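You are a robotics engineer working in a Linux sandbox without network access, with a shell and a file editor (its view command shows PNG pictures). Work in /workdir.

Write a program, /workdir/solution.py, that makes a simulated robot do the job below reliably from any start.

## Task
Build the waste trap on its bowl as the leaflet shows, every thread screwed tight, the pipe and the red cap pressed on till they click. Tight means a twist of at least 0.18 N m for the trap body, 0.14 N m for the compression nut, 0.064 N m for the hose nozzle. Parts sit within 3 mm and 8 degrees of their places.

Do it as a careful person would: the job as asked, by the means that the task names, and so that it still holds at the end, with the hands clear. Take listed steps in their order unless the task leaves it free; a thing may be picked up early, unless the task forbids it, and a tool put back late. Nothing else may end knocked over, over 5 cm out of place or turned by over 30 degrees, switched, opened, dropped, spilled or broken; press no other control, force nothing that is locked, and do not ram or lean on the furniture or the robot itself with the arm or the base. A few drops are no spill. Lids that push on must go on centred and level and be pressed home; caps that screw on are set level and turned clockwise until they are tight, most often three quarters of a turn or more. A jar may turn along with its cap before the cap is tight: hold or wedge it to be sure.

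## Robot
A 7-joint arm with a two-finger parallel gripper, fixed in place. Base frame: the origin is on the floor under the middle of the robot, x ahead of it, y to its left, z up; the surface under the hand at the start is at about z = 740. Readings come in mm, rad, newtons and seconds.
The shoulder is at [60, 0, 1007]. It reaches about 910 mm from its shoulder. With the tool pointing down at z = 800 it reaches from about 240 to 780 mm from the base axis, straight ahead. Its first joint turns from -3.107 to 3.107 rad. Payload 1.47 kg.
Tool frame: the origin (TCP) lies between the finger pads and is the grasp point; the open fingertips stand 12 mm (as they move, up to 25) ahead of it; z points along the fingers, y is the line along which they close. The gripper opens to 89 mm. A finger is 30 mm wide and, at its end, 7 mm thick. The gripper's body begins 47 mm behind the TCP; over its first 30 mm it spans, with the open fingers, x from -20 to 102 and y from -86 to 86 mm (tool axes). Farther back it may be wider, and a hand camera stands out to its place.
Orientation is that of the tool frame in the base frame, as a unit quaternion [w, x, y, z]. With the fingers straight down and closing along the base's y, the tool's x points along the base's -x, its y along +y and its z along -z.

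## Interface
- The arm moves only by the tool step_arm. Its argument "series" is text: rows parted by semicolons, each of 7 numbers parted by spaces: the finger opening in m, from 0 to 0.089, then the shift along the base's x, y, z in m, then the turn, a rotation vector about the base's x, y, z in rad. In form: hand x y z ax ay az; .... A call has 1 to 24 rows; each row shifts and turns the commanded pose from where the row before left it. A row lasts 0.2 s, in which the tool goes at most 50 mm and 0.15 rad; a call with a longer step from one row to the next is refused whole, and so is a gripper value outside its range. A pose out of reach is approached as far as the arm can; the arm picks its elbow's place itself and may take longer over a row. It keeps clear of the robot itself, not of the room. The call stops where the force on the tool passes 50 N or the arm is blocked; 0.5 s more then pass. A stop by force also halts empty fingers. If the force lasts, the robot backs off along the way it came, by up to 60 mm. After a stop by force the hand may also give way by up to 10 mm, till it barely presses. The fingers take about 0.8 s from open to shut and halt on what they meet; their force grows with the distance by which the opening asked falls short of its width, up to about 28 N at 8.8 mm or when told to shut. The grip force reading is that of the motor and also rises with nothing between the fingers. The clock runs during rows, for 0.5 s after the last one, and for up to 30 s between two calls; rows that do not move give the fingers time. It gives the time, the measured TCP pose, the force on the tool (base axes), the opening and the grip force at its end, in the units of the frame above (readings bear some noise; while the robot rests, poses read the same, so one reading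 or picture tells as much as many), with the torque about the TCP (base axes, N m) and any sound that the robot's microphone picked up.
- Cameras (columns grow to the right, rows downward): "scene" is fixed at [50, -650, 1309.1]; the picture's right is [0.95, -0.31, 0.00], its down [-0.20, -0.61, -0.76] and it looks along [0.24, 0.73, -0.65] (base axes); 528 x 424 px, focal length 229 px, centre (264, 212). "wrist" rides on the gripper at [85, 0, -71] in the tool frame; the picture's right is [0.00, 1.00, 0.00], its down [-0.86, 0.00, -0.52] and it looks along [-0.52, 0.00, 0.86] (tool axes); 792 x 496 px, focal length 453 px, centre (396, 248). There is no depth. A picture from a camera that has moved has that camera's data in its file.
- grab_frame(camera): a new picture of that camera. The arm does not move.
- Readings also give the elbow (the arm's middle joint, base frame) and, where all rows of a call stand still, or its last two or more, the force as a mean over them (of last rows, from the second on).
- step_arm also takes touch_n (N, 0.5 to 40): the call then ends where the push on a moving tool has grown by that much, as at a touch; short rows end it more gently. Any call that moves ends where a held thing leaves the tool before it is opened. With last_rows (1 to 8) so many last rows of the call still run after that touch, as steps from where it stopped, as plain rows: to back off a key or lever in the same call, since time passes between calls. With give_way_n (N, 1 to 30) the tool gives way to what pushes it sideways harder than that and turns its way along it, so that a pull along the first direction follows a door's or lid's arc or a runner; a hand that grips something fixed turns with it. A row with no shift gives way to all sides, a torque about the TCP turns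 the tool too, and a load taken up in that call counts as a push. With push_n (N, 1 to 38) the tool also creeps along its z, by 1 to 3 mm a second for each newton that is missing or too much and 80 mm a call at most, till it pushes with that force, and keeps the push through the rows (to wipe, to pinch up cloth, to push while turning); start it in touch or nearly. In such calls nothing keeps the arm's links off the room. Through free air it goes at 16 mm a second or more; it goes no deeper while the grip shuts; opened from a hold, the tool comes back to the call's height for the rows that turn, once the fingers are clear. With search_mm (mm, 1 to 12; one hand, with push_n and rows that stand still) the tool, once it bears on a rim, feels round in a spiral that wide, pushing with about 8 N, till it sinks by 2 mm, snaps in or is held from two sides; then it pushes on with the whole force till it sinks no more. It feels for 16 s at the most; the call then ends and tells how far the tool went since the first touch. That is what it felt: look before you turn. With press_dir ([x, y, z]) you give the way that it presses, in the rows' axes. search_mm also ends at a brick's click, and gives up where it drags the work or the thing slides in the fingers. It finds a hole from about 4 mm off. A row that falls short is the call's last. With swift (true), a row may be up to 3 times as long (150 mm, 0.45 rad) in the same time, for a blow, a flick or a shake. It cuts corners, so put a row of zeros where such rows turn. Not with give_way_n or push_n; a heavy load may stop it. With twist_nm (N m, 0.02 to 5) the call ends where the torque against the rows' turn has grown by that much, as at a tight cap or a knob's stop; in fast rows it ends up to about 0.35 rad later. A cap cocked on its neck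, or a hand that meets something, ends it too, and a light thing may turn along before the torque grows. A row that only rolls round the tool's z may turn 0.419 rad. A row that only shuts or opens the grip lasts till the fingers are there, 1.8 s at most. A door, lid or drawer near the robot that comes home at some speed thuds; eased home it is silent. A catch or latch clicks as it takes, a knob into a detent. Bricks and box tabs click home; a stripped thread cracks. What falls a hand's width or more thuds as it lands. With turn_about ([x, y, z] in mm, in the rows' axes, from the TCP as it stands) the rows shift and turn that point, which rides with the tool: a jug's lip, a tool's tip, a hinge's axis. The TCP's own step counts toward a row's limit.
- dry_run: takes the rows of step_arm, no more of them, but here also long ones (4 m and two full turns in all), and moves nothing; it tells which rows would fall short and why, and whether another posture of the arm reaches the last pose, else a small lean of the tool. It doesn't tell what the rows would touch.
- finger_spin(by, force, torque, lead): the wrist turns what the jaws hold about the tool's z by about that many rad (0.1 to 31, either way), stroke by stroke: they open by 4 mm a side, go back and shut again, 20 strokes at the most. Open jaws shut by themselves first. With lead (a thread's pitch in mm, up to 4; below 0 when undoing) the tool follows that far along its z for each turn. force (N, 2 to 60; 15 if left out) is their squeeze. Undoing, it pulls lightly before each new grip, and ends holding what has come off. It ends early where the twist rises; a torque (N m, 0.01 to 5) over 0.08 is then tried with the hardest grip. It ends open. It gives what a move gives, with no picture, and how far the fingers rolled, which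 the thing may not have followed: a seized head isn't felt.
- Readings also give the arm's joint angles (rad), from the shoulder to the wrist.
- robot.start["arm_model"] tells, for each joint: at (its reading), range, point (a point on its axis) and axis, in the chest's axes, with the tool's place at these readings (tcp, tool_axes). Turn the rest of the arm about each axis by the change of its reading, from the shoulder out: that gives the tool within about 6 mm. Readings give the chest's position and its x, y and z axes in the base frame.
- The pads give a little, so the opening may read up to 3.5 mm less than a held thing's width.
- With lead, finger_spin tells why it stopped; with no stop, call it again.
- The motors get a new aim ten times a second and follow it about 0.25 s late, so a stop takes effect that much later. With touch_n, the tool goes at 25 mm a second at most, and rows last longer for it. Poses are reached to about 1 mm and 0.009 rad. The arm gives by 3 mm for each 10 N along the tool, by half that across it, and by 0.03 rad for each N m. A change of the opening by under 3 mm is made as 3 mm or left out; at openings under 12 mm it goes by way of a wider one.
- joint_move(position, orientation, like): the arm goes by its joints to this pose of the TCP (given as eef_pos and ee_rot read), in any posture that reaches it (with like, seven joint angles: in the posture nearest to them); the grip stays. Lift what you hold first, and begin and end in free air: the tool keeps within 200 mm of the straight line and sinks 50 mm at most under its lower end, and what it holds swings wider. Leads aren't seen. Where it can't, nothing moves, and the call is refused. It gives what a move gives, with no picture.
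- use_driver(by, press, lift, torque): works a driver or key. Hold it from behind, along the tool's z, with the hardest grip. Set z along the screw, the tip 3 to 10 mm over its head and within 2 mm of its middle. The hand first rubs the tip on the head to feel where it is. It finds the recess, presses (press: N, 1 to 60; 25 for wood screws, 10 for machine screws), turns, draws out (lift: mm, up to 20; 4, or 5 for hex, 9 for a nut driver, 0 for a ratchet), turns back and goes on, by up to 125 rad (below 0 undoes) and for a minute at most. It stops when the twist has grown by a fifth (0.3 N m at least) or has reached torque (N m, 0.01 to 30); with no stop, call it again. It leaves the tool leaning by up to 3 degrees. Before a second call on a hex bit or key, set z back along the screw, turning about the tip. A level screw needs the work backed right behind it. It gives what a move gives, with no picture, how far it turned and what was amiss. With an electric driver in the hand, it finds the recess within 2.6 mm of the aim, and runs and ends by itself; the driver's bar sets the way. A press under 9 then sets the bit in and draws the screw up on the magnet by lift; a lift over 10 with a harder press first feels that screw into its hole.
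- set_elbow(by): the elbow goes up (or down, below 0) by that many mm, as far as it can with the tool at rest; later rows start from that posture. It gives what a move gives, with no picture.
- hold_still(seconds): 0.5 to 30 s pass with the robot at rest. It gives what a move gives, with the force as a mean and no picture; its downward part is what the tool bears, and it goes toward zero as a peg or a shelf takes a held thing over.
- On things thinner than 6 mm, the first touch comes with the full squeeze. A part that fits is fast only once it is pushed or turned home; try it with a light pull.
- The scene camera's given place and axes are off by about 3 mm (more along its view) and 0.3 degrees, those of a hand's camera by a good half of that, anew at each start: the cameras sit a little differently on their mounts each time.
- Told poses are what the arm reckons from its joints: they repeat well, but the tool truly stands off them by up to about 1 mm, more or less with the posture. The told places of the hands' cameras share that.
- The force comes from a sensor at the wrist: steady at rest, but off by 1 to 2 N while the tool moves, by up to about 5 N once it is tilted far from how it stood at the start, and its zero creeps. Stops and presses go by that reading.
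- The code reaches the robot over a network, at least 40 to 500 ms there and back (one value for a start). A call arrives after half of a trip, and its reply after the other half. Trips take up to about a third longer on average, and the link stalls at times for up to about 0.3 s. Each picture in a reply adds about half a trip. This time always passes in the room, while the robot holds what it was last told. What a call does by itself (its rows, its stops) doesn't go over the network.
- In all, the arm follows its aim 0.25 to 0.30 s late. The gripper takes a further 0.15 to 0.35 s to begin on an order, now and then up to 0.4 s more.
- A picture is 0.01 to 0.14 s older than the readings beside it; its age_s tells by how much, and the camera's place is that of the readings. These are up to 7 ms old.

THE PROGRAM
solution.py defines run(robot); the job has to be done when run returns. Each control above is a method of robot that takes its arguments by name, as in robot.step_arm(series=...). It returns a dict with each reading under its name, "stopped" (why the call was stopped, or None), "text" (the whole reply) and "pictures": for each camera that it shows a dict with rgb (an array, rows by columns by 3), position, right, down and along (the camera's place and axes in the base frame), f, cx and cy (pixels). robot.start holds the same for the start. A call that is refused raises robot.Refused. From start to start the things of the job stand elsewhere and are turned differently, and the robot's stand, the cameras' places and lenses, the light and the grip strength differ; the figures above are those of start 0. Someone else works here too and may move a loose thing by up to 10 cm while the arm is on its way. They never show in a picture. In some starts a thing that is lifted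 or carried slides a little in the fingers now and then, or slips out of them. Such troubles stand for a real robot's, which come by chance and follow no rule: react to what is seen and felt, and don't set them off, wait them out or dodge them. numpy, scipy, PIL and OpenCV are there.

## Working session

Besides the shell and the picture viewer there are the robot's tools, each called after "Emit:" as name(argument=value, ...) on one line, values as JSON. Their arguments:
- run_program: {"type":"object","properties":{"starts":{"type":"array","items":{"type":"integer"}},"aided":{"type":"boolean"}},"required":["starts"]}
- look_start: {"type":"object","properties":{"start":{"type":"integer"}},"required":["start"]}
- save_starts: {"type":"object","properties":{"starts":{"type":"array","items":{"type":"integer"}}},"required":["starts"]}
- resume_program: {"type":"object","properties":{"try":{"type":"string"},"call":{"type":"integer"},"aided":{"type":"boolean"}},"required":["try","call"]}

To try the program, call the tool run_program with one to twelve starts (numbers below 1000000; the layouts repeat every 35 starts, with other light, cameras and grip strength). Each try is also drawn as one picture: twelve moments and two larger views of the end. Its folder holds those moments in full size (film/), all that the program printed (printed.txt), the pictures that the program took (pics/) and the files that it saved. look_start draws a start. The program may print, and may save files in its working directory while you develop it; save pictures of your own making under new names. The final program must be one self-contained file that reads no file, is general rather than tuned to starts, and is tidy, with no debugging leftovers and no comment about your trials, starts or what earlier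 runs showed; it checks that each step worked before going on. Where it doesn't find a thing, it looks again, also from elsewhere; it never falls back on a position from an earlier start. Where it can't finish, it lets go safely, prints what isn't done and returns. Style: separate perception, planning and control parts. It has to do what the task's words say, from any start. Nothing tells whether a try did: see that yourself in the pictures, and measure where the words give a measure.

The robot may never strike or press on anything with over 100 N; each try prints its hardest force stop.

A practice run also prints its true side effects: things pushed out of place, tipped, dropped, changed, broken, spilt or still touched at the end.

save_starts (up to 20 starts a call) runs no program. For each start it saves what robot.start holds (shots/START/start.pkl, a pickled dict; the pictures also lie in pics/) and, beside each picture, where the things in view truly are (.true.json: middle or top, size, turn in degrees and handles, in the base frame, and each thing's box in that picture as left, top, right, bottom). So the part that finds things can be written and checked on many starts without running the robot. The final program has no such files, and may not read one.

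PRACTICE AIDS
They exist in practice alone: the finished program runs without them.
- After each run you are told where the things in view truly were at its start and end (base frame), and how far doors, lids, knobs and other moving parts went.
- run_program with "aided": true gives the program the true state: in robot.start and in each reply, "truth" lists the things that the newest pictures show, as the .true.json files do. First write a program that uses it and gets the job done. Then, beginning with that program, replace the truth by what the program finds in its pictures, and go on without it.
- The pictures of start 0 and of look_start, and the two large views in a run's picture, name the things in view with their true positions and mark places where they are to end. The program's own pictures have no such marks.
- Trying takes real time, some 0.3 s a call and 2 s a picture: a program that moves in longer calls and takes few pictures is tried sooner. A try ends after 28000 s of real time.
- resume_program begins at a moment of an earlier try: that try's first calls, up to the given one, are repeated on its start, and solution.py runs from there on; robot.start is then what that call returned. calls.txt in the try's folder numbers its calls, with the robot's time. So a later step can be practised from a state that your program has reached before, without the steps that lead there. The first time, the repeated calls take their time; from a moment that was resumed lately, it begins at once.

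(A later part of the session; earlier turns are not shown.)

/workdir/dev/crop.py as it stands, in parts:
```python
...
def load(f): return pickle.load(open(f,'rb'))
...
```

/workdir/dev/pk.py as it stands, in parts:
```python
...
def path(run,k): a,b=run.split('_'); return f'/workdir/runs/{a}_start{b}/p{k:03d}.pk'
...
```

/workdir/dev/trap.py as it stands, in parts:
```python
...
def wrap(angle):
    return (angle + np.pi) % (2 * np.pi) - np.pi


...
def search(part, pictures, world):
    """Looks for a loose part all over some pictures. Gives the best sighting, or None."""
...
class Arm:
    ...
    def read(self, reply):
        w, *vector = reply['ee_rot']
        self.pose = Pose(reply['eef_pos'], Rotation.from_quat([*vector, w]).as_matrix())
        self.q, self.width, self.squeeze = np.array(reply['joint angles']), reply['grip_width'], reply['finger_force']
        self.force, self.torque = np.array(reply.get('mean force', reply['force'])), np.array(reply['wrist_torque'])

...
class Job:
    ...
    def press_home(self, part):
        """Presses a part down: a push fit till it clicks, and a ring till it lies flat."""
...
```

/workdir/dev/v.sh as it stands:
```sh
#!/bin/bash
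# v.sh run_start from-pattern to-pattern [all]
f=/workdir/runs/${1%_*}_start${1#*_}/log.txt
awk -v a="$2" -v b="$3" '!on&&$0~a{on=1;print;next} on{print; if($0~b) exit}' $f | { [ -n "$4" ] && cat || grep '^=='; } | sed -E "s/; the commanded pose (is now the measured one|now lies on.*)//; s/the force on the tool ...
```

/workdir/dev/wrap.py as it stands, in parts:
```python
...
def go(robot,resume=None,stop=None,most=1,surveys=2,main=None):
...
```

Emit:
resume_program(try="054_start79", call=97, aided=true)

```text
start 79: the program ran to its end; ended at 209 s after 27 calls; force stops 0; side effects: none; picture: runs/061_start79/film.png
truly, at the start (base frame, mm): trap bowl stand middle [280.0, 333.0, 770.0], turned 144.0 degrees; sealing ring middle [132.0, 474.0, 768.0], turned -54.0 degrees; compression washer middle [73.0, 555.0, 769.0], turned -54.0 degrees; flat washer middle [552.0, 110.0, 768.0], turned -48.0 degrees; trap body middle [180.0, 573.0, 787.0], turned -133.0 degrees; compression nut middle [100.0, 661.0, 760.0], turned -174.0 degrees; inlet pipe middle [663.0, 138.0, 764.0], turned -42.0 degrees; hose nozzle middle [584.0, 36.0, 757.0], turned -86.0 degrees; blanking cap middle [597.0, 306.0, 758.0], turned 135.0 degrees; trap parts board middle [159.0, 556.0, 754.0], turned -54.0 degrees
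truly, at the end (base frame, mm): trap bowl stand middle [280.0, 332.0, 770.0], turned 144.0 degrees; sealing ring middle [280.0, 333.0, 788.0], turned -89.0 degrees; compression washer middle [73.0, 555.0, 769.0], turned -54.0 degrees; flat washer middle [552.0, 110.0, 768.0], turned -48.0 degrees; trap body middle [180.0, 573.0, 787.0], turned -132.0 degrees; compression nut middle [100.0, 661.0, 760.0], turned -174.0 degrees; inlet pipe middle [663.0, 138.0, 764.0], turned -42.0 degrees; blanking cap middle [597.0, 306.0, 758.0], turned 135.0 degrees; trap parts board middle [159.0, 556.0, 754.0], turned -54.0 degrees; inlet parts board middle [564.0, 202.0, 759.0], turned -48.0 degrees; trap leaflet middle [562.0, 604.0, 873.0], turned -45.0 degrees
Not done: trap body, compression washer, compression nut, inlet pipe, hose nozzle, red cap, flat washer.
```

```bash
cd /workdir; W=150 dev/v.sh 061_79 "press_home" "END" 1 | grep -v "joint p\|w=88.7\|track_stand\|inspect" | head -60
cat > solution.py <<'E'
import sys; sys.path.insert(0,'/workdir/dev')
import wrap
def run(robot): wrap.go(robot,resume='/workdir/runs/055_start102/p021.pk',stop='trap body',most=3,surveys=2)
E
```

```text
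= press_home(sealing ring) #104 t=178
#105 step_1 p=[275.3 316. 906.5] tl=9.1 j7=1.19 F=[0.2 0.1 0.2] w=52.0/52 ff=0.1 
#107 step_1 p=[280.6 332.6 842.7] tl=0.2 j7=0.21 F=[0.1 -0. 0.2] w=52.0/52 ff=0.0 
#109 step_1 p=[280.6 332.6 842.6] tl=0.2 j7=0.21 F=[0.1 0. 0.2] w=40.1/40 ff=0.1 
#110 step_5 tn4 p=[280.2 332.9 830.2] tl=0.2 j7=0.21 F=[0.3 0.4 0.8] w=40.1/40 ff=0.1 
#111 step_7 tn2 p=[280.5 332.8 825.4] tl=0.2 j7=0.21 F=[0.1 -0.1 0.4] w=40.1/40 ff=0.1 ['row 7: touch']
= touch_down() -> 0.739 
#112 step_1 p=[280.5 332.9 825.4] tl=0.2 j7=0.21 F=[0.2 -0. 0.2] w=52.0/52 ff=0.1 
#113 step_3 tn4 p=[280.5 332.3 816.8] tl=0.2 j7=0.21 F=[0.2 -0.1 0.1] w=52.0/52 ff=0.0 
#114 step_11 tn2 p=[280.3 333.1 812.3] tl=0.2 j7=0.20 F=[0.2 0.1 0.1] w=52.0/52 ff=0.1 ['row 7: touch']
= touch_down() -> 0.197 
#115 step_4 p=[280.3 332.8 824.2] tl=0.2 j7=0.21 F=[0.1 -0.1 0.1] w=52.0/52 ff=0.2 
#116 step_1 p=[279.8 332.2 841.7] tl=0.2 j7=0.21 F=[0.1 0. 0. ] w=52.0/52 ff=0.0 
= thumb(sealing ring 12 [0.6 -0.8 0. ]) -> [0 0.197] 
= read_on_trap() -> S(<[280.3 333.3 786.1] t1.6 y144.4> o0.44 s0.52 m0.70) mid[280.3 333.4 788.1] true@0:[280.0, 333.0, 788.0] t0 y-89.0 z[786.0, 790.
= END t=209 cpu=5
```

Emit:
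resume_program(try="055_start102", call=90, aided=true)

```text
start 102: the program ran to its end; ended at 245 s after 43 calls; force stops 0; side effects: none; picture: runs/062_start102/film.png
truly, at the start (base frame, mm): trap bowl stand middle [380.0, 395.0, 770.0], turned -64.0 degrees; sealing ring middle [188.0, 478.0, 768.0], turned -26.0 degrees; compression washer middle [98.0, 523.0, 769.0], turned -26.0 degrees; flat washer middle [556.0, 102.0, 768.0], turned -51.0 degrees; trap body middle [388.0, 597.0, 767.0], turned -108.0 degrees; compression nut middle [104.0, 655.0, 761.0], turned -156.0 degrees; inlet pipe middle [689.0, 222.0, 768.0], turned -31.0 degrees; hose nozzle middle [512.0, 156.0, 769.0], turned -51.0 degrees; blanking cap middle [560.0, 300.0, 758.0], turned -82.0 degrees; inlet parts board middle [573.0, 192.0, 759.0], turned -51.0 degrees
truly, at the end (base frame, mm): trap bowl stand middle [380.0, 395.0, 770.0], turned -64.0 degrees; sealing ring middle [380.0, 394.0, 788.0], turned 17.0 degrees; compression washer middle [98.0, 523.0, 769.0], turned -27.0 degrees; trap body middle [388.0, 597.0, 767.0], turned -108.0 degrees; compression nut middle [104.0, 656.0, 761.0], turned -156.0 degrees; inlet pipe middle [689.0, 222.0, 768.0], turned -31.0 degrees; blanking cap middle [560.0, 300.0, 758.0], turned -82.0 degrees; trap leaflet middle [591.0, 570.0, 873.0], turned -46.0 degrees; trap parts board middle [174.0, 564.0, 754.0], turned -26.0 degrees; inlet parts board middle [573.0, 192.0, 759.0], turned -51.0 degrees
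Not done: trap body, compression washer, compression nut, inlet pipe, hose nozzle, red cap, flat washer.
```

```bash
cd /workdir; W=150 dev/v.sh 062_102 "press_home" "END" 1 | grep -v "joint p\|w=88.[78]\|track_stand\|inspect" | head -60
```

```text
= press_home(sealing ring) #97 t=191
#98 step_1 p=[372.6 379.5 907.5] tl=9.0 j7=1.19 F=[0.1 -0.2 -0.2] w=52.0/52 ff=0.0 
#100 step_1 p=[381.3 396. 842.7] tl=0.2 j7=-0.68 F=[0.1 -0.4 0. ] w=52.0/52 ff=0.0 
#102 step_1 p=[381.3 396. 842.6] tl=0.2 j7=-0.68 F=[0.1 -0.4 -0. ] w=40.0/40 ff=0.0 
#103 step_4 tn4 p=[379.1 395.7 830.7] tl=0.3 j7=-0.68 F=[0. -0.4 0. ] w=40.0/40 ff=0.1 
#104 step_7 tn2 p=[379.6 395.6 827.4] tl=0.3 j7=-0.68 F=[-0.1 -0.5 0.5] w=40.0/40 ff=0.1 ['row 7: touch']
#105 step_3 tn2 p=[379.6 395.5 827. ] tl=0.3 j7=-0.68 F=[0.1 -0.3 0.1] w=40.0/40 ff=0.1 ['row 3: touch']
= touch_down() -> 1.25 
#106 step_1 p=[379.8 395.8 826.9] tl=0.2 j7=-0.68 F=[0.2 -0.1 1.5] w=40.0/40 ff=0.0 
#107 step_2 p=[380. 395.9 826.6] tl=0.4 j7=-0.67 F=[1. -0.8 1.5] w=44.0/44 ff=0.1 
#108 step_2 p=[380. 395.9 825.9] tl=0.4 j7=-0.67 F=[1. -0.4 1.4] w=47.6/48 ff=0.0 
#109 step_2 p=[379.8 395.7 824.8] tl=0.4 j7=-0.67 F=[0. -0.2 0. ] w=51.6/52 ff=0.1 
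#110 step_3 tn4 p=[379.4 396.7 819.1] tl=0.4 j7=-0.67 F=[-1.2 -0.3 1.2] w=52.0/52 ff=1.5 
#111 step_12 tn2 p=[379.6 395.3 817.6] tl=0.4 j7=-0.67 F=[-0.1 -0.5 -1.4] w=52.0/52 ff=0.4 ['row 3: touch']
#112 step_11 tn2 p=[379.5 396.5 817.5] tl=0.4 j7=-0.67 F=[0.3 -0.1 -1.2] w=52.4/52 ff=1.5 ['row 3: touch']
= touch_down() -> 4.31 
#113 step_2 p=[379.5 396.4 817.6] tl=0.3 j7=-0.67 F=[0.2 0.4 -1.3] w=52.4/52 ff=1.6 
#114 step_1 p=[379.5 396.5 817.2] tl=0.3 j7=-0.67 F=[-0.5 -0.5 1.4] w=52.4/52 ff=1.2 
#115 step_1 p=[379.1 395.2 814.4] tl=0.1 j7=-0.67 F=[1.7 1.4 0.7] w=52.4/52 ff=2.1 
#116 step_1 p=[379.1 394.4 812.6] tl=0.3 j7=-0.67 F=[2.5 0.8 1.1] w=52.4/52 ff=1.7 
#117 step_1 p=[379.1 393.7 811.5] tl=0.3 j7=-0.66 F=[3.8 0.9 1.7] w=52.4/52 ff=2.2 
#118 step_1 p=[379. 393.5 811.2] tl=0.4 j7=-0.67 F=[3. 1.8 3.9] w=52.4/52 ff=2.3 
#119 step_1 p=[379.1 393.4 811. ] tl=0.6 j7=-0.67 F=[1.7 0.6 7.9] w=52.4/52 ff=2.2 
#120 step_1 p=[379.1 393.2 811. ] tl=0.7 j7=-0.67 F=[1.9 1.8 9. ] w=52.8/52 ff=3.0 
#121 step_1 p=[380.3 393.5 810.6] tl=0.1 j7=-0.67 F=[2.8 2. 9.8] w=52.8/52 ff=2.6 
#122 step_1 p=[380.3 393.5 810.6] tl=0.1 j7=-0.67 F=[1.9 0.9 10.7] w=53.2/52 ff=2.9 
#123 step_2 p=[379.3 393.3 811.2] tl=0.3 j7=-0.67 F=[-0.4 -0.6 1.9] w=52.0/52 ff=0.3 ['row 2: the held thing left the tool; the commanded pose is ']
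= press() -> 12 
#124 step_3 p=[379.3 393.1 823.1] tl=0.3 j7=-0.67 F=[0. -0.4 -0.3] w=51.6/52 ff=0.0 
#125 step_1 p=[379. 392.6 841.1] tl=0.3 j7=-0.67 F=[-0.2 0.1 -0.2] w=51.6/52 ff=0.0 
= thumb(sealing ring 12 [1. -0. 0.]) -> [12 -1.99] 
= read_on_trap() -> S(<[381.7 395.5 783.8] t2.4 y-64.4> o0.59 s0.33 m0.66) mid[381.8 395.4 785.8] true@0:[380.0, 394.0, 788.0] t0 y17.0 z[786.0, 790.0
= END t=245 cpu=5
```

```bash
cd /workdir; cat > /tmp/s2.py <<'E'
import sys,glob,pickle,re,numpy as np
for d in sys.argv[1:]:
    d='runs/%s_start%s'%tuple(d.split('_'))
    L=open(d+'/log.txt').read()
    i=L.find('press_home(sealing ring)'); j=L.find('======== trap body')
    n0=int(re.search(r'#(\d+)',L[i:]).group(1)); n1=int(re.search(r'call (\d+)',L[j:]).group(1)) if j>0 else 10**9
    for f in sorted(glob.glob(d+'/p[0-9]*.pk')):
        r=pickle.load(open(f,'rb'))
        if r['n']>n1: break
        if r['n']>n0:
            t=r['truth']['sealing ring']; print(f,r['n'],t['centre'],t['tilt'],list(r['state']['perched']))
E
python3 /tmp/s2.py 055_83 055_99 054_70 056_128 | awk '{print}' | head -60
```

```text
runs/055_start83/p017.pk 68 [339.0, 419.0, 795.0] 11 ['sealing ring']
runs/055_start83/p018.pk 87 [339.0, 419.0, 795.0] 12 ['sealing ring']
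runs/055_start83/p019.pk 103 [339.0, 419.0, 796.0] 12 ['sealing ring']
runs/055_start83/p020.pk 120 [339.0, 419.0, 796.0] 14 ['sealing ring']
runs/055_start83/p021.pk 128 [339.0, 419.0, 788.0] 0 ['sealing ring']
runs/055_start83/p022.pk 131 [339.0, 419.0, 788.0] 0 ['sealing ring']
runs/055_start99/p019.pk 75 [309.0, 355.0, 796.0] 12 ['sealing ring']
runs/055_start99/p020.pk 90 [309.0, 355.0, 796.0] 14 ['sealing ring']
runs/055_start99/p021.pk 113 [309.0, 355.0, 788.0] 0 ['sealing ring']
runs/055_start99/p022.pk 116 [309.0, 355.0, 788.0] 0 ['sealing ring']
runs/054_start70/p017.pk 73 [455.0, 130.0, 795.0] 13 ['sealing ring']
runs/054_start70/p018.pk 91 [456.0, 130.0, 794.0] 13 ['sealing ring']
runs/054_start70/p019.pk 107 [456.0, 130.0, 788.0] 0 ['sealing ring']
runs/054_start70/p020.pk 110 [456.0, 130.0, 788.0] 0 ['sealing ring']
runs/056_start128/p024.pk 112 [398.0, 431.0, 797.0] 21 ['sealing ring']
runs/056_start128/p025.pk 129 [398.0, 426.0, 788.0] 0 ['sealing ring']
runs/056_start128/p026.pk 132 [398.0, 426.0, 788.0] 0 ['sealing ring']
```

```bash
cd /workdir; cat > /tmp/rs.sh <<'E'
#!/bin/bash
# rs.sh run_start pic stop [most]
cat > /workdir/solution.py <<F
import sys; sys.path.insert(0,'/workdir/dev')
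import wrap
def run(robot): wrap.go(robot,resume='/workdir/runs/${1%_*}_start${1#*_}/$2.pk',stop='$3',most=${4:-3},surveys=2)
F
E
chmod +x /tmp/rs.sh; /tmp/rs.sh 055_83 p017 "trap body"
```

```text
(no output)
```

Emit:
resume_program(try="055_start83", call=68, aided=true)

```text
start 83: the program ran to its end; ended at 172 s after 27 calls; force stops 0; side effects: none; picture: runs/063_start83/film.png
truly, at the start (base frame, mm): trap bowl stand middle [339.0, 419.0, 770.0], turned 37.0 degrees; sealing ring middle [59.0, 573.0, 768.0], turned -62.0 degrees; compression washer middle [13.0, 662.0, 769.0], turned -62.0 degrees; flat washer middle [489.0, 154.0, 768.0], turned -50.0 degrees; trap body middle [180.0, 605.0, 787.0], turned -175.0 degrees; compression nut middle [109.0, 766.0, 761.0], turned -17.0 degrees; inlet pipe middle [670.0, 253.0, 765.0], turned -83.0 degrees; hose nozzle middle [479.0, 251.0, 769.0], turned 53.0 degrees; blanking cap middle [388.0, 173.0, 758.0], turned 57.0 degrees; trap parts board middle [98.0, 650.0, 754.0], turned -62.0 degrees
truly, at the end (base frame, mm): trap bowl stand middle [339.0, 419.0, 770.0], turned 37.0 degrees; sealing ring middle [339.0, 420.0, 788.0], turned -99.0 degrees; compression washer middle [13.0, 661.0, 769.0], turned -62.0 degrees; flat washer middle [489.0, 154.0, 768.0], turned -50.0 degrees; trap body middle [180.0, 606.0, 787.0], turned -175.0 degrees; compression nut middle [110.0, 766.0, 761.0], turned -17.0 degrees; inlet pipe middle [670.0, 253.0, 765.0], turned -83.0 degrees; hose nozzle middle [479.0, 251.0, 769.0], turned 53.0 degrees; blanking cap middle [388.0, 173.0, 758.0], turned 57.0 degrees; trap leaflet middle [532.0, 635.0, 873.0], turned -46.0 degrees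; inlet parts board middle [504.0, 245.0, 759.0], turned -50.0 degrees; trap parts board middle [99.0, 650.0, 754.0], turned -62.0 degrees
Not done: trap body, compression washer, compression nut, inlet pipe, hose nozzle, red cap, flat washer.
```

```bash
cd /workdir; /tmp/rs.sh 055_99 p019 "trap body"
```

```text
(no output)
```

Emit:
resume_program(try="055_start99", call=75, aided=true)

```text
start 99: the program ran to its end; ended at 211 s after 55 calls; force stops 0; side effects: none; picture: runs/064_start99/film.png
truly, at the start (base frame, mm): trap bowl stand middle [309.0, 356.0, 770.0], turned -152.0 degrees; sealing ring middle [127.0, 512.0, 768.0], turned -48.0 degrees; compression washer middle [60.0, 586.0, 769.0], turned -48.0 degrees; flat washer middle [539.0, 100.0, 768.0], turned -45.0 degrees; trap body middle [285.0, 479.0, 767.0], turned 154.0 degrees; compression nut middle [100.0, 723.0, 758.0], turned 66.0 degrees; inlet pipe middle [615.0, 182.0, 779.0], turned 177.0 degrees; hose nozzle middle [626.0, 85.0, 757.0], turned -87.0 degrees; blanking cap middle [513.0, 73.0, 758.0], turned -59.0 degrees; trap parts board middle [145.0, 596.0, 754.0], turned -48.0 degrees
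truly, at the end (base frame, mm): trap bowl stand middle [309.0, 356.0, 770.0], turned -152.0 degrees; sealing ring middle [309.0, 356.0, 788.0], turned -79.0 degrees; compression washer middle [60.0, 586.0, 769.0], turned -48.0 degrees; flat washer middle [539.0, 100.0, 768.0], turned -45.0 degrees; trap body middle [285.0, 479.0, 767.0], turned 154.0 degrees; compression nut middle [100.0, 724.0, 758.0], turned 67.0 degrees; inlet pipe middle [615.0, 182.0, 779.0], turned 177.0 degrees; hose nozzle middle [626.0, 85.0, 757.0], turned -87.0 degrees; blanking cap middle [513.0, 73.0, 758.0], turned -59.0 degrees; inlet parts board middle [546.0, 192.0, 759.0], turned -45.0 degrees; trap leaflet middle [529.0, 602.0, 873.0], turned -45.0 degrees; trap parts board middle [146.0, 596.0, 754.0], turned -48.0 degrees
Not done: trap body, compression washer, compression nut, inlet pipe, hose nozzle, red cap, flat washer.
```

```bash
cd /workdir; /tmp/rs.sh 054_70 p017 "trap body"
```

```text
(no output)
```

Emit:
resume_program(try="054_start70", call=73, aided=true)

```text
start 70: the program ran to its end; ended at 188 s after 35 calls; force stops 0; side effects: none; picture: runs/065_start70/film.png
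truly, at the start (base frame, mm): trap bowl stand middle [456.0, 130.0, 770.0], turned -100.0 degrees; sealing ring middle [410.0, 399.0, 768.0], turned -92.0 degrees; compression washer middle [413.0, 499.0, 769.0], turned -92.0 degrees; flat washer middle [368.0, -193.0, 768.0], turned -92.0 degrees; trap body middle [534.0, 259.0, 767.0], turned 110.0 degrees; compression nut middle [612.0, 507.0, 761.0], turned 163.0 degrees; inlet pipe middle [505.0, -147.0, 797.0], turned -92.0 degrees; hose nozzle middle [437.0, -243.0, 769.0], turned -80.0 degrees; blanking cap middle [400.0, -81.0, 758.0], turned -11.0 degrees; trap parts board middle [482.0, 447.0, 754.0], turned -92.0 degrees; trap leaflet middle [766.0, 185.0, 873.0], turned -88.0 degrees
truly, at the end (base frame, mm): trap bowl stand middle [455.0, 130.0, 770.0], turned -100.0 degrees; sealing ring middle [455.0, 130.0, 788.0], turned -109.0 degrees; compression washer middle [414.0, 500.0, 769.0], turned -92.0 degrees; flat washer middle [368.0, -193.0, 768.0], turned -92.0 degrees; trap body middle [534.0, 259.0, 767.0], turned 110.0 degrees; compression nut middle [612.0, 507.0, 761.0], turned 163.0 degrees; inlet pipe middle [505.0, -147.0, 797.0], turned -92.0 degrees; hose nozzle middle [437.0, -243.0, 769.0], turned -80.0 degrees; blanking cap middle [400.0, -81.0, 758.0], turned -11.0 degrees; inlet parts board middle [441.0, -136.0, 759.0], turned -92.0 degrees; trap leaflet middle [766.0, 185.0, 873.0], turned -88.0 degrees; trap parts board middle [482.0, 447.0, 754.0], turned -92.0 degrees
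Not done: trap body, compression washer, compression nut, inlet pipe, hose nozzle, red cap, flat washer.
```

```bash
cd /workdir; for r in 063_83 064_99 065_70; do echo $r; W=150 dev/v.sh $r "^" "END" 1 | grep -v "joint p\|w=88.[78]\|track_stand\|inspect" | head -50; done
```

```text
063_83
= ======== sealing ring call 68 cpu 0
#69 step_1 p=[339. 418.6 842.7] tl=0.1 j7=0.20 F=[-0.1 -0.2 0.1] w=88.9/89 ff=0.1 
#71 step_1 p=[354.4 440.6 904.1] tl=11.0 j7=0.01 F=[-0.1 -0.2 0.1] w=88.9/89 ff=0.0 
#74 step_1 p=[325.7 406.9 905.8] tl=9.0 j7=-1.19 F=[0.1 -0.1 0.1] w=88.9/89 ff=0.0 
= read_on_trap() -> S(<[339.3 418.6 793.5] t7.3 y-38.1> o0.46 s0.45 m0.66) mid[339.6 418.3 795.5] true@0:[339.0, 419.0, 795.0] t11 y-99.0 z[786.0, 805
= press_home(sealing ring) #75 t=142
#76 step_1 p=[325.7 406.9 905.8] tl=9.0 j7=-1.19 F=[0.1 0. 0. ] w=51.5/52 ff=0.1 
#78 step_1 p=[339.1 418.6 843. ] tl=0.3 j7=-1.10 F=[0. 0. 0.3] w=51.5/52 ff=0.1 
#80 step_1 p=[339.1 418.6 843. ] tl=0.3 j7=-1.10 F=[0. -0. 0.2] w=39.6/40 ff=0.0 
#81 step_5 tn4 p=[339.3 418.7 830.4] tl=0.3 j7=-1.10 F=[-0.1 0. 0.3] w=39.6/40 ff=0.0 
#82 step_6 tn2 p=[339.5 418.9 825.3] tl=0.3 j7=-1.10 F=[-0.1 -0.2 0.6] w=39.6/40 ff=0.1 ['row 6: touch']
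= touch_down() -> -0.0404 
#83 step_1 p=[339.5 418.9 825.3] tl=0.3 j7=-1.10 F=[-0. -0. 0.2] w=51.5/52 ff=0.0 
#84 step_3 tn4 p=[339.5 418.9 817.4] tl=0.3 j7=-1.09 F=[0. -0.2 0.1] w=51.5/52 ff=0.0 
#85 step_12 tn2 p=[339.7 419.2 812.1] tl=0.1 j7=-1.09 F=[-0.1 -0.1 0.7] w=51.5/52 ff=0.1 ['row 9: touch']
= touch_down() -> -0.683 
#86 step_4 p=[339.4 418.5 824.9] tl=0.3 j7=-1.09 F=[0. 0.1 0.2] w=51.5/52 ff=0.0 
#87 step_1 p=[339.5 419.5 842.1] tl=0.3 j7=-1.09 F=[0. -0.1 0.1] w=51.5/52 ff=0.2 
= thumb(sealing ring 12 [0.8 0.6 0. ]) -> [0 -0.683] 
#88 step_1 p=[339.5 419.5 842.1] tl=0.3 j7=-1.09 F=[-0. 0. 0.1] w=88.9/89 ff=0.0 
#90 step_1 p=[354.2 440.8 904.4] tl=10.9 j7=-0.01 F=[-0.2 0.1 0.1] w=88.9/89 ff=0.1 
#93 step_1 p=[325.4 407.7 905.9] tl=9.1 j7=-1.20 F=[0. 0.2 0.1] w=88.9/89 ff=0.0 
= read_on_trap() -> S(<[339.4 419. 787.1] t2.6 y36.8> o0.52 s0.44 m0.71) mid[339.5 419.2 789.1] true@0:[339.0, 420.0, 788.0] t0 y-99.0 z[786.0, 790.0]
= END t=172 cpu=5
064_99
= ======== sealing ring call 75 cpu 0
= read_on_trap() -> S(<[309.7 355.8 793.5] t12.5 y-1.9> o0.63 s0.42 m0.82) mid[310.2 355.6 795.5] true@0:[309.0, 355.0, 796.0] t12 y-78.0 z[786.0, 806
= press_home(sealing ring) #82 t=148
#83 step_1 p=[303.4 338.3 905.7] tl=9.0 j7=1.20 F=[0.1 -0. 0.2] w=52.0/52 ff=0.2 
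#85 step_1 p=[309.4 355.2 842.2] tl=0.0 j7=-0.09 F=[0.3 0.2 0.3] w=52.0/52 ff=0.1 
#87 step_1 p=[309.4 355.2 842.2] tl=0.0 j7=-0.09 F=[0.3 0.1 0.3] w=40.0/40 ff=0.0 
#88 step_4 tn4 p=[309.5 355.7 830.9] tl=0.0 j7=-0.09 F=[0.3 0.1 0.2] w=40.0/40 ff=0.1 
#89 step_7 tn2 p=[309.5 355.9 827.3] tl=0.0 j7=-0.09 F=[0.2 -0.2 0.7] w=40.0/40 ff=0.0 ['row 6: touch']
#90 step_3 tn2 p=[309.6 356.1 827.1] tl=0.0 j7=-0.09 F=[0.2 0. 0.5] w=40.0/40 ff=0.1 ['row 3: touch']
= touch_down() -> 1.66 
#91 step_1 p=[309.6 356.1 827. ] tl=0.1 j7=-0.09 F=[-0.1 -0.5 2.3] w=40.0/40 ff=0.8 
#92 step_2 p=[310. 355.9 826.4] tl=0.1 j7=-0.09 F=[1.2 -0.4 1.3] w=43.9/44 ff=0.1 
#93 step_2 p=[310.2 355.9 825.5] tl=0.1 j7=-0.09 F=[1.1 -0.2 0.8] w=47.6/48 ff=0.0 
#94 step_2 p=[309.7 356.1 824.5] tl=0.1 j7=-0.09 F=[0. 0.3 0.2] w=51.5/52 ff=0.1 
#95 step_3 tn4 p=[309.4 356.7 822.9] tl=0.1 j7=-0.09 F=[-0.3 -0.2 0. ] w=52.0/52 ff=0.5 ['row 3: touch']
#96 step_17 tn2 p=[309.2 356.5 822.4] tl=0.2 j7=-0.09 F=[-0.2 0.3 0.4] w=52.0/52 ff=0.5 ['row 4: touch']
= touch_down() -> 9.52 
#97 step_2 p=[309.3 356.6 822.5] tl=0.1 j7=-0.09 F=[-0.4 0. 0.1] w=52.0/52 ff=0.3 
#98 step_1 p=[309.4 357. 821.4] tl=0.3 j7=-0.09 F=[-0.5 0.6 1.9] w=52.0/52 ff=0.8 
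#99 step_1 p=[308.6 355.6 820.3] tl=0.3 j7=-0.09 F=[-0.3 2.1 2.4] w=52.4/52 ff=1.0 
#100 step_1 p=[308.3 355.2 819.8] tl=0.4 j7=-0.10 F=[0.5 2.7 4.7] w=52.4/52 ff=2.0 
#101 step_1 p=[308.2 355.3 819.4] tl=0.6 j7=-0.09 F=[-0.3 1.5 8.6] w=52.9/52 ff=2.7 
#102 step_1 p=[308.3 355.3 819.2] tl=0.3 j7=-0.09 F=[0. 2. 10.1] w=53.1/52 ff=3.0 
#103 step_1 p=[308.1 355.3 819. ] tl=0.5 j7=-0.09 F=[1.5 2.3 11.3] w=53.1/52 ff=3.3 
#104 step_1 p=[308.1 355.3 818.8] tl=0.5 j7=-0.09 F=[0.4 3. 11.5] w=53.6/52 ff=3.9 
#105 step_1 p=[308.3 355.3 818.6] tl=0.0 j7=-0.09 F=[0.1 -0.3 14.3] w=54.5/52 ff=5.3 
#106 step_2 p=[308. 355.5 819.6] tl=0.1 j7=-0.08 F=[0.3 1.1 0.9] w=52.4/52 ff=3.8 
= press() -> 14.2 
#107 step_4 p=[308.1 355.6 827.6] tl=0.1 j7=-0.08 F=[-0.2 -0.1 0. ] w=50.8/52 ff=0.0 ['row 4: the held thing left the tool; the commanded pose is ']
#108 step_1 p=[307.9 355.1 845.8] tl=0.1 j7=-0.08 F=[-0.2 -0.1 0.4] w=50.8/52 ff=0.2 
= thumb(sealing ring 12 [0.9 -0.4 0. ]) -> [14.2 6.72] 
#110 step_1 p=[310. 355.9 843. ] tl=0.1 j7=1.21 F=[0.3 0.1 0.3] w=50.8/52 ff=0.1 
#112 step_1 p=[310. 355.9 843. ] tl=0.1 j7=1.21 F=[0.3 0.1 0.3] w=40.0/40 ff=0.0 
#113 step_5 tn4 p=[309.8 355.6 830.1] tl=0.1 j7=1.21 F=[0.1 -0.1 0.5] w=40.0/40 ff=0.0 
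#114 step_6 tn2 p=[309.7 355.5 826.6] tl=0.1 j7=1.21 F=[0.2 -0.2 0.7] w=40.0/40 ff=0.0 ['row 6: touch']
= touch_down() -> 1.28 
#115 step_1 p=[309.8 355.5 826.2] tl=0.1 j7=1.21 F=[0.1 -0.5 1.9] w=39.6/40 ff=0.1 
#116 step_2 p=[309.8 355.6 825. ] tl=0.1 j7=1.21 F=[0.2 -0.2 0.3] w=43.9/44 ff=0.1 
#117 step_2 p=[309.9 355.6 825. ] tl=0.1 j7=1.21 F=[0.2 -0.2 0.3] w=48.1/48 ff=0.1 
#118 step_2 p=[310. 355.5 824. ] tl=0.1 j7=1.21 F=[0.3 0.1 0.4] w=51.5/52 ff=0.0 
#119 step_3 tn4 p=[309.7 355.4 817.7] tl=0.1 j7=1.21 F=[-0.2 -0.1 0.1] w=52.0/52 ff=0.1 
#120 step_12 tn2 p=[309.8 355.5 812.1] tl=0.1 j7=1.21 F=[-0.2 -0.3 0.7] w=51.5/52 ff=0.1 ['row 9: touch']
= touch_down() -> -0.662 
#121 step_4 p=[309.7 355.4 824.2] tl=0.1 j7=1.21 F=[0. 0.3 0.1] w=52.0/52 ff=0.1 
#122 step_1 p=[309.6 355.4 842. ] tl=0.2 j7=1.21 F=[0.3 0.1 0.4] w=52.0/52 ff=0.1 
= thumb(sealing ring 12 [0.4 0.9 0. ]) -> [0 -0.662] 
= read_on_trap() -> S(<[309.3 356.1 785.4] t2.4 y-152.1> o0.54 s0.51 m0.79) mid[309.3 356.1 787.4] true@0:[309.0, 356.0, 788.0] t0 y-79.0 z[786.0, 790
= END t=211 cpu=6
065_70
= ======== sealing ring call 73 cpu 0
= read_on_trap() -> S(<[455.4 130.8 791.9] t3.3 y-10.0> o0.76 s0.46 m0.97) mid[455.4 130.8 793.9] true@0:[455.0, 130.0, 795.0] t13 y-110.0 z[787.0, 80
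= press_home(sealing ring) #80 t=150
#81 step_1 p=[438.2 129.2 904.9] tl=8.9 j7=-1.19 F=[0.3 0.2 0. ] w=52.0/52 ff=0.0 
#83 step_1 p=[455.9 130.2 841.7] tl=0.2 j7=-1.25 F=[0.2 0.2 0.1] w=52.0/52 ff=0.0 
#85 step_1 p=[455.9 130.2 841.7] tl=0.2 j7=-1.25 F=[0.2 0.2 0.1] w=40.0/40 ff=0.1 
#86 step_5 tn4 p=[455.7 130.1 829.8] tl=0.2 j7=-1.25 F=[0.1 0.1 0.1] w=39.6/40 ff=0.1 
#87 step_7 tn2 p=[456.3 130.1 826.4] tl=0.3 j7=-1.25 F=[0.3 0.1 0.3] w=40.0/40 ff=0.3 ['row 6: touch']
#88 step_3 tn2 p=[456.3 129.9 825.5] tl=0.3 j7=-1.25 F=[0.2 0.2 0.3] w=40.0/40 ff=0.0 ['row 3: touch']
= touch_down() -> 0.784 
#89 step_1 p=[456.4 130. 825.5] tl=0.3 j7=-1.25 F=[0.2 0.2 0.1] w=52.0/52 ff=0.1 
#90 step_3 tn4 p=[456.8 129.8 818.7] tl=0.3 j7=-1.25 F=[0.8 -0.6 2.4] w=52.0/52 ff=0.8 
#91 step_12 tn2 p=[456.8 129.9 818.6] tl=0.3 j7=-1.25 F=[1. 0.1 0.4] w=52.0/52 ff=0.6 ['row 2: touch']
= touch_down() -> 6.44 
#92 step_2 p=[456.5 130.5 819. ] tl=0.3 j7=-1.25 F=[1.6 -0.6 0.4] w=52.0/52 ff=0.6 
#93 step_1 p=[456.6 130.5 818.6] tl=0.5 j7=-1.25 F=[1.5 0.4 3.1] w=52.4/52 ff=0.5 
#94 step_1 p=[456.6 130.2 817.8] tl=0.6 j7=-1.25 F=[2.6 0.2 6. ] w=52.8/52 ff=1.8 
#95 step_1 p=[456.3 130.1 817.5] tl=0.6 j7=-1.26 F=[3.8 0. 7.2] w=53.2/52 ff=3.2 
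#96 step_1 p=[456.2 130.4 817.2] tl=0.4 j7=-1.25 F=[4.3 -0.6 10.3] w=53.2/52 ff=3.9 
#97 step_1 p=[454.1 129.5 811.8] tl=0.3 j7=-1.26 F=[2.6 0.1 0.6] w=52.4/52 ff=1.6 ['row 1: the held thing left the tool; the commanded pose is ']
#98 step_1 p=[454.2 129.5 811.8] tl=0.3 j7=-1.26 F=[2.1 0.2 0.3] w=52.0/52 ff=0.9 
= press() -> 9.93 
#99 step_4 p=[454. 129.4 823.6] tl=0.5 j7=-1.26 F=[0.3 0.2 -0.1] w=52.0/52 ff=0.1 
#100 step_1 p=[453.7 129.7 841.9] tl=0.4 j7=-1.26 F=[0.2 0.3 0. ] w=52.0/52 ff=0.0 
= thumb(sealing ring 12 [1. -0. 0.]) -> [9.93 -0.358] 
= read_on_trap() -> S(<[455.5 130.1 785.2] t1.7 y-100.4> o0.66 s0.53 m0.95) mid[455.5 130. 787.2] true@0:[455.0, 130.0, 788.0] t0 y-109.0 z[786.0, 790
= END t=188 cpu=5
```

```bash
cd /workdir; grep -n "def spread" -A12 dev/src/50_control.py; grep -n "part.rim" -B3 -A4 dev/src/60_job.py; ls runs | tail -5; cat dev/build.py
```

```text
295:    def spread(self, tool, opening):
296-        """Feels for a rim with the fingertips and parts them. If a ring has caught there, they stroke it off outward."""
297-        arm = self.arm
298-        over = self.touch_down(tool, 2, 1)
299-        if over is not None and over > 1:
300-            arm.shift(-1.0 * UP)
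301-            for wider in np.linspace(arm.opening, opening, 4)[1:]:
302-                sink, arm.opening = fingertip(arm.opening) - fingertip(wider), wider
303-                arm.follow([arm.aim.shifted(-sink * UP)] * 2)
304-        arm.set_opening(opening)
305-
306-    # ---- screwing
307-
400-        hand.travel(tool.backed(30))
401-        self.scout.sight_trap(part)
402-        tool = tool.shifted(world.seat(part).p - planned.p)
403:        if part.rim:
404:            arm.set_opening(part.rim[0])
405:            hand.spread(tool.shifted((part.rim[1] + fingertip(part.rim[0]) - height - fingertip(opening)) * UP), opening)
406-        over = hand.touch_down(tool, 2, 6)
407-        if over is None or part.clicks and over > 0.6 * part.mouth:
408-            raise Setback('the fingers did not meet it where they should')
409-        force = hand.press(force, tool.p[2] - 10, till_click=part.clicks) if part.clicks or over > 1 else 0
061_start79
062_start102
063_start83
064_start99
065_start70
import glob,sys
src=''.join(open(f).read() for f in sorted(glob.glob('/workdir/dev/src/*.py')))
open('/workdir/dev/trap.py','w').write(src)
if len(sys.argv)>1: open('/workdir/solution.py','w').write(src)
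```

```bash
cd /workdir; cat dev/src/00_head.py; sed -n 1,140p dev/src/10_shapes.py
```

```text
"""Builds the waste trap on its bowl as the leaflet shows.

Sections: geometry, the kit's shapes, perception, planning, control, and the job itself.
Lengths are in mm and angles in rad; poses are in the base frame unless said otherwise.
"""
import copy
import enum
import functools
import itertools
from dataclasses import dataclass

import cv2
import numpy as np
from scipy import ndimage
from scipy.linalg import block_diag
from scipy.spatial.transform import Rotation


# ======================================================================================
# Geometry
# ======================================================================================

X, Y, UP = np.eye(3)
DOWN = np.diag([-1.0, 1.0, -1.0])       # the tool's axes when it points straight down
deg = np.radians


def unit(v):
    v = np.asarray(v, float)
    return v / np.maximum(np.linalg.norm(v, axis=-1, keepdims=True), 1e-12)


def turn(vector):
    """Rotation matrices of rotation vectors."""
    return Rotation.from_rotvec(vector).as_matrix()


def turn_vector(matrix):
    return Rotation.from_matrix(matrix).as_rotvec()


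def yawed(angle):
    return turn(np.multiply.outer(angle, UP))


def pitched(angle):
    return turn(np.multiply.outer(angle, Y))


def heading(angle):
    angle = np.asarray(angle, float)
    return np.stack([np.cos(angle), np.sin(angle), np.zeros_like(angle)], -1)


def bearing(v):
    v = np.asarray(v)
    return np.arctan2(v[..., 1], v[..., 0])


def wrap(angle):
    return (angle + np.pi) % (2 * np.pi) - np.pi


def angle_between(a, b):
    return np.arccos(np.clip(np.sum(unit(a) * unit(b), -1), -1, 1))


def swing(a, b):
    """The shortest rotation that takes direction a to direction b."""
    axis = np.cross(a, b)
    if np.linalg.norm(axis) < 1e-9:
        axis = np.cross(a, X if abs(a[0]) < 0.9 else Y)
    return turn(unit(axis) * angle_between(a, b))


def flat_distance(a, b):
    return np.linalg.norm((np.asarray(a) - b)[..., :2], axis=-1)


class Pose:
    """A rigid placement, or a batch of them: position p and rotation matrix R."""

    def __init__(self, p=(0, 0, 0), R=None):
        self.p = np.array(p, float)
        self.R = np.eye(3) if R is None else np.array(R, float)

    def __matmul__(self, other):
        return Pose(self.p + np.einsum('...ij,...j->...i', self.R, other.p), self.R @ other.R)

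    def __getitem__(self, index):
        return Pose(self.p[index], self.R[index])

    def __len__(self):
        return len(self.p)

    @staticmethod
    def stack(poses):
        return Pose([q.p for q in poses], [q.R for q in poses])

    def inverse(self):
        back = np.swapaxes(self.R, -1, -2)
        return Pose(-np.einsum('...ij,...j->...i', back, self.p), back)

    def apply(self, points):
        """Own coordinates to outer ones; a batch gives one set of points for each pose."""
        points = np.asarray(points, float)
        if self.p.ndim == 1:
            return points @ self.R.T + self.p
        return points @ np.swapaxes(self.R, -1, -2) + self.p[:, None]

    def local(self, points):
        return (points - self.p) @ self.R

    def shifted(self, by):
        p = self.p + by
        return Pose(p, np.broadcast_to(self.R, p.shape + (3,)))

    def turned(self, rotation, about):
        return Pose(about + rotation @ (self.p - about), rotation @ self.R)

    def backed(self, by):
        """Drawn back along its own z."""
        return self.shifted(-by * self.axis)

    @property
    def axis(self):
        return self.R[..., 2]

    @property
    def tilt(self):
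        return angle_between(self.axis, UP)

    @property
    def yaw(self):
        return bearing(self.R[..., 0])


# ======================================================================================
# Shapes: what the things on the table look like
# ======================================================================================

def box_distance(*overhangs):
    """Signed distance from a box, given how far the points stand out along each of its axes."""
    return np.sqrt(sum(np.maximum(d, 0) ** 2 for d in overhangs)) + np.minimum(np.max(overhangs, 0), 0)


class Lathe:
    """A body of revolution about its frame's z.

    The profile is a closed list of (radius, height) that runs outward along the bottom,
    up the outside and back down the bore.
    """

    def __init__(self, profile, frame=None):
        self.frame = frame or Pose()
        self.a = np.array(profile, float)
        self.b = np.roll(self.a, -1, 0)
        along = unit(self.b - self.a)
        self.normal = np.column_stack([along[:, 1], -along[:, 0]])
        outer = self.normal[:, 0] > 0.3
        self.drums = np.column_stack([np.maximum(self.a, self.b)[:, 0], self.a[:, 1], self.b[:, 1]])[outer]

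    def cloud(self, spacing):
        """Points all over the surface."""
        rings = []
        for a, b in zip(self.a, self.b):
            for r, z in np.linspace(a, b, int(np.linalg.norm(b - a) / spacing) + 1, endpoint=False):
                rings.append(r * heading(np.linspace(0, 2 * np.pi, int(2 * np.pi * r / spacing) + 1, endpoint=False)) + z * UP)
        return self.frame.apply(np.concatenate(rings))

    def distance(self, points):
        """Signed distance from the body with its bore filled in."""
        local = self.frame.local(points)
        r, z = np.hypot(local[..., 0], local[..., 1]), local[..., 2]
        return np.min([box_distance(r - radius, np.maximum(low - z, z - high)) for radius, low, high in self.drums], 0)

    def edges(self, eye, spacing):
        """Rims and flanks that face the eye: points, tangents and outward normals."""
        eye = self.frame.local(eye)
        found = []
        for (r, z), after, before in zip(self.a, self.normal, np.roll(self.normal, 1, 0)):
            if r < 0.5:
                continue
            out = heading(np.linspace(0, 2 * np.pi, max(12, int(2 * np.pi * r / spacing)), endpoint=False))
            points = r * out + z * UP
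            n1, n2 = before[0] * out + before[1] * UP, after[0] * out + after[1] * UP
            seen1, seen2 = (np.sum(n * (eye - points), 1) > 0 for n in (n1, n2))
            convex = before[0] * after[1] - before[1] * after[0] > 0
            keep = ((seen1 ^ seen2) & convex) | (seen1 & seen2 & (before @ after < 0.8))
            found.append((points[keep], np.cross(UP, out)[keep], unit(n1 + n2)[keep]))
        for a, b, (nr, nz) in zip(self.a, self.b, self.normal):
            count = int(np.linalg.norm(b - a) / spacing)
            cosine = (a[0] - nz * (eye[2] - a[1]) / max(nr, 1e-6)) / max(np.hypot(*eye[:2]), 1e-6)
            if nr < 0.3 or count == 0 or abs(cosine) >= 1:
                continue
            rz = a + (b - a) * ((np.arange(count) + 0.5) / count)[:, None]
            for side in (-1, 1):
                out = heading(bearing(eye) + side * np.arccos(cosine))
                tangent, normal = nr * UP - nz * out, nr * out + nz * UP
                found.append((rz[:, :1] * out + rz[:, 1:] * UP, np.tile(tangent, (count, 1)), np.tile(normal, (count, 1))))
        points, tangents, normals = (np.concatenate(column) for column in zip(*found))
        return self.frame.apply(points), tangents @ self.frame.R.T, normals @ self.frame.R.T

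    def hits(self, starts, ends):
        """Whether each line from a start to an end meets the surface."""
        o = self.frame.local(starts)[:, None]
        d = self.frame.local(ends).reshape(-1, 1, 3) - o
        (nr, nz), (ra, za), span = self.normal.T, self.a.T, self.b - self.a
        level = nr * ra + nz * (za - o[..., 2])
        a = nr ** 2 * np.sum(d[..., :2] ** 2, -1) - (nz * d[..., 2]) ** 2
        b = nr ** 2 * np.sum(o[..., :2] * d[..., :2], -1) + level * nz * d[..., 2]
        c = nr ** 2 * np.sum(o[..., :2] ** 2, -1) - level ** 2
        root = b * b - a * c
        real = (root >= 0) | (np.abs(nr) < 1e-6)
        root, a = np.sqrt(np.maximum(root, 0)), np.where(np.abs(a) < 1e-9, 1e-9, a)
        met = np.zeros(len(o), bool)
        for t in ((-b - root) / a, (-b + root) / a):
            spot = o + t[..., None] * d
            dr, dz = np.hypot(spot[..., 0], spot[..., 1]) - ra, spot[..., 2] - za
            share = (dr * span[:, 0] + dz * span[:, 1]) / np.sum(span ** 2, 1)
            met |= np.any(real & (t > 0) & (t < 1) & (share >= 0) & (share <= 1) & (np.abs(dr * nr + dz * nz) < 0.02), 1)
        return met


class Block:
    """A box that spans the given ranges of its frame's x, y and z."""

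    def __init__(self, xs, ys, zs, frame=None):
        spans = np.array([xs, ys, zs], float)
        self.frame = (frame or Pose()) @ Pose(spans.mean(1))
        self.half = np.abs(spans[:, 1] - spans[:, 0]) / 2

    def cloud(self, spacing):
        ticks = [np.linspace(-h, h, int(np.ceil(2 * h / spacing)) + 1) for h in self.half]
        grid = np.stack(np.meshgrid(*ticks), -1).reshape(-1, 3)
        return self.frame.apply(grid[np.any(np.abs(grid) > self.half - 1e-6, 1)])

    def distance(self, points):
        return box_distance(*np.moveaxis(np.abs(self.frame.local(points)) - self.half, -1, 0))

    def edges(self, eye, spacing):
        eye, axes, found = self.frame.local(eye), np.eye(3), []
        for k, s1, s2 in itertools.product(range(3), (-1, 1), (-1, 1)):
            n1, n2 = s1 * axes[k - 1], s2 * axes[k - 2]
            middle = (n1 + n2) * self.half
            if max(n1 @ (eye - middle), n2 @ (eye - middle)) > 0:
                count = int(2 * self.half[k] / spacing)
                points = middle + np.outer((np.arange(count) + 0.5) / max(count, 1) * 2 - 1, axes[k] * self.half)
                found.append((points, np.tile(axes[k], (count, 1)), np.tile(unit(n1 + n2), (count, 1))))
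        points, tangents, normals = (np.concatenate(column) for column in zip(*found))
        return self.frame.apply(points), tangents @ self.frame.R.T, normals @ self.frame.R.T

    def hits(self, starts, ends):
        o = self.frame.local(starts)
        d = self.frame.local(ends) - o
        d = np.where(np.abs(d) < 1e-9, 1e-9, d)
        near, far = (-np.sign(d) * self.half - o) / d, (np.sign(d) * self.half - o) / d
        return np.maximum(near.max(1), 0) < np.minimum(far.min(1), 1)


class Shape:
    """A thing made of lathes and blocks, with its origin in the middle of its foot and z up its axis."""

    def __init__(self, *pieces):
        self.pieces = pieces
        points = np.concatenate([piece.cloud(8) for piece in pieces])
        self.middle = (points.min(0) + points.max(0)) / 2
        self.radius = np.linalg.norm(points - self.middle, axis=1).max()
        self.height = points[:, 2].max()
        self.clouds = {}

    def cloud(self, spacing):
        if spacing not in self.clouds:
            self.clouds[spacing] = np.concatenate([piece.cloud(spacing) for piece in self.pieces])
        return self.clouds[spacing]
```

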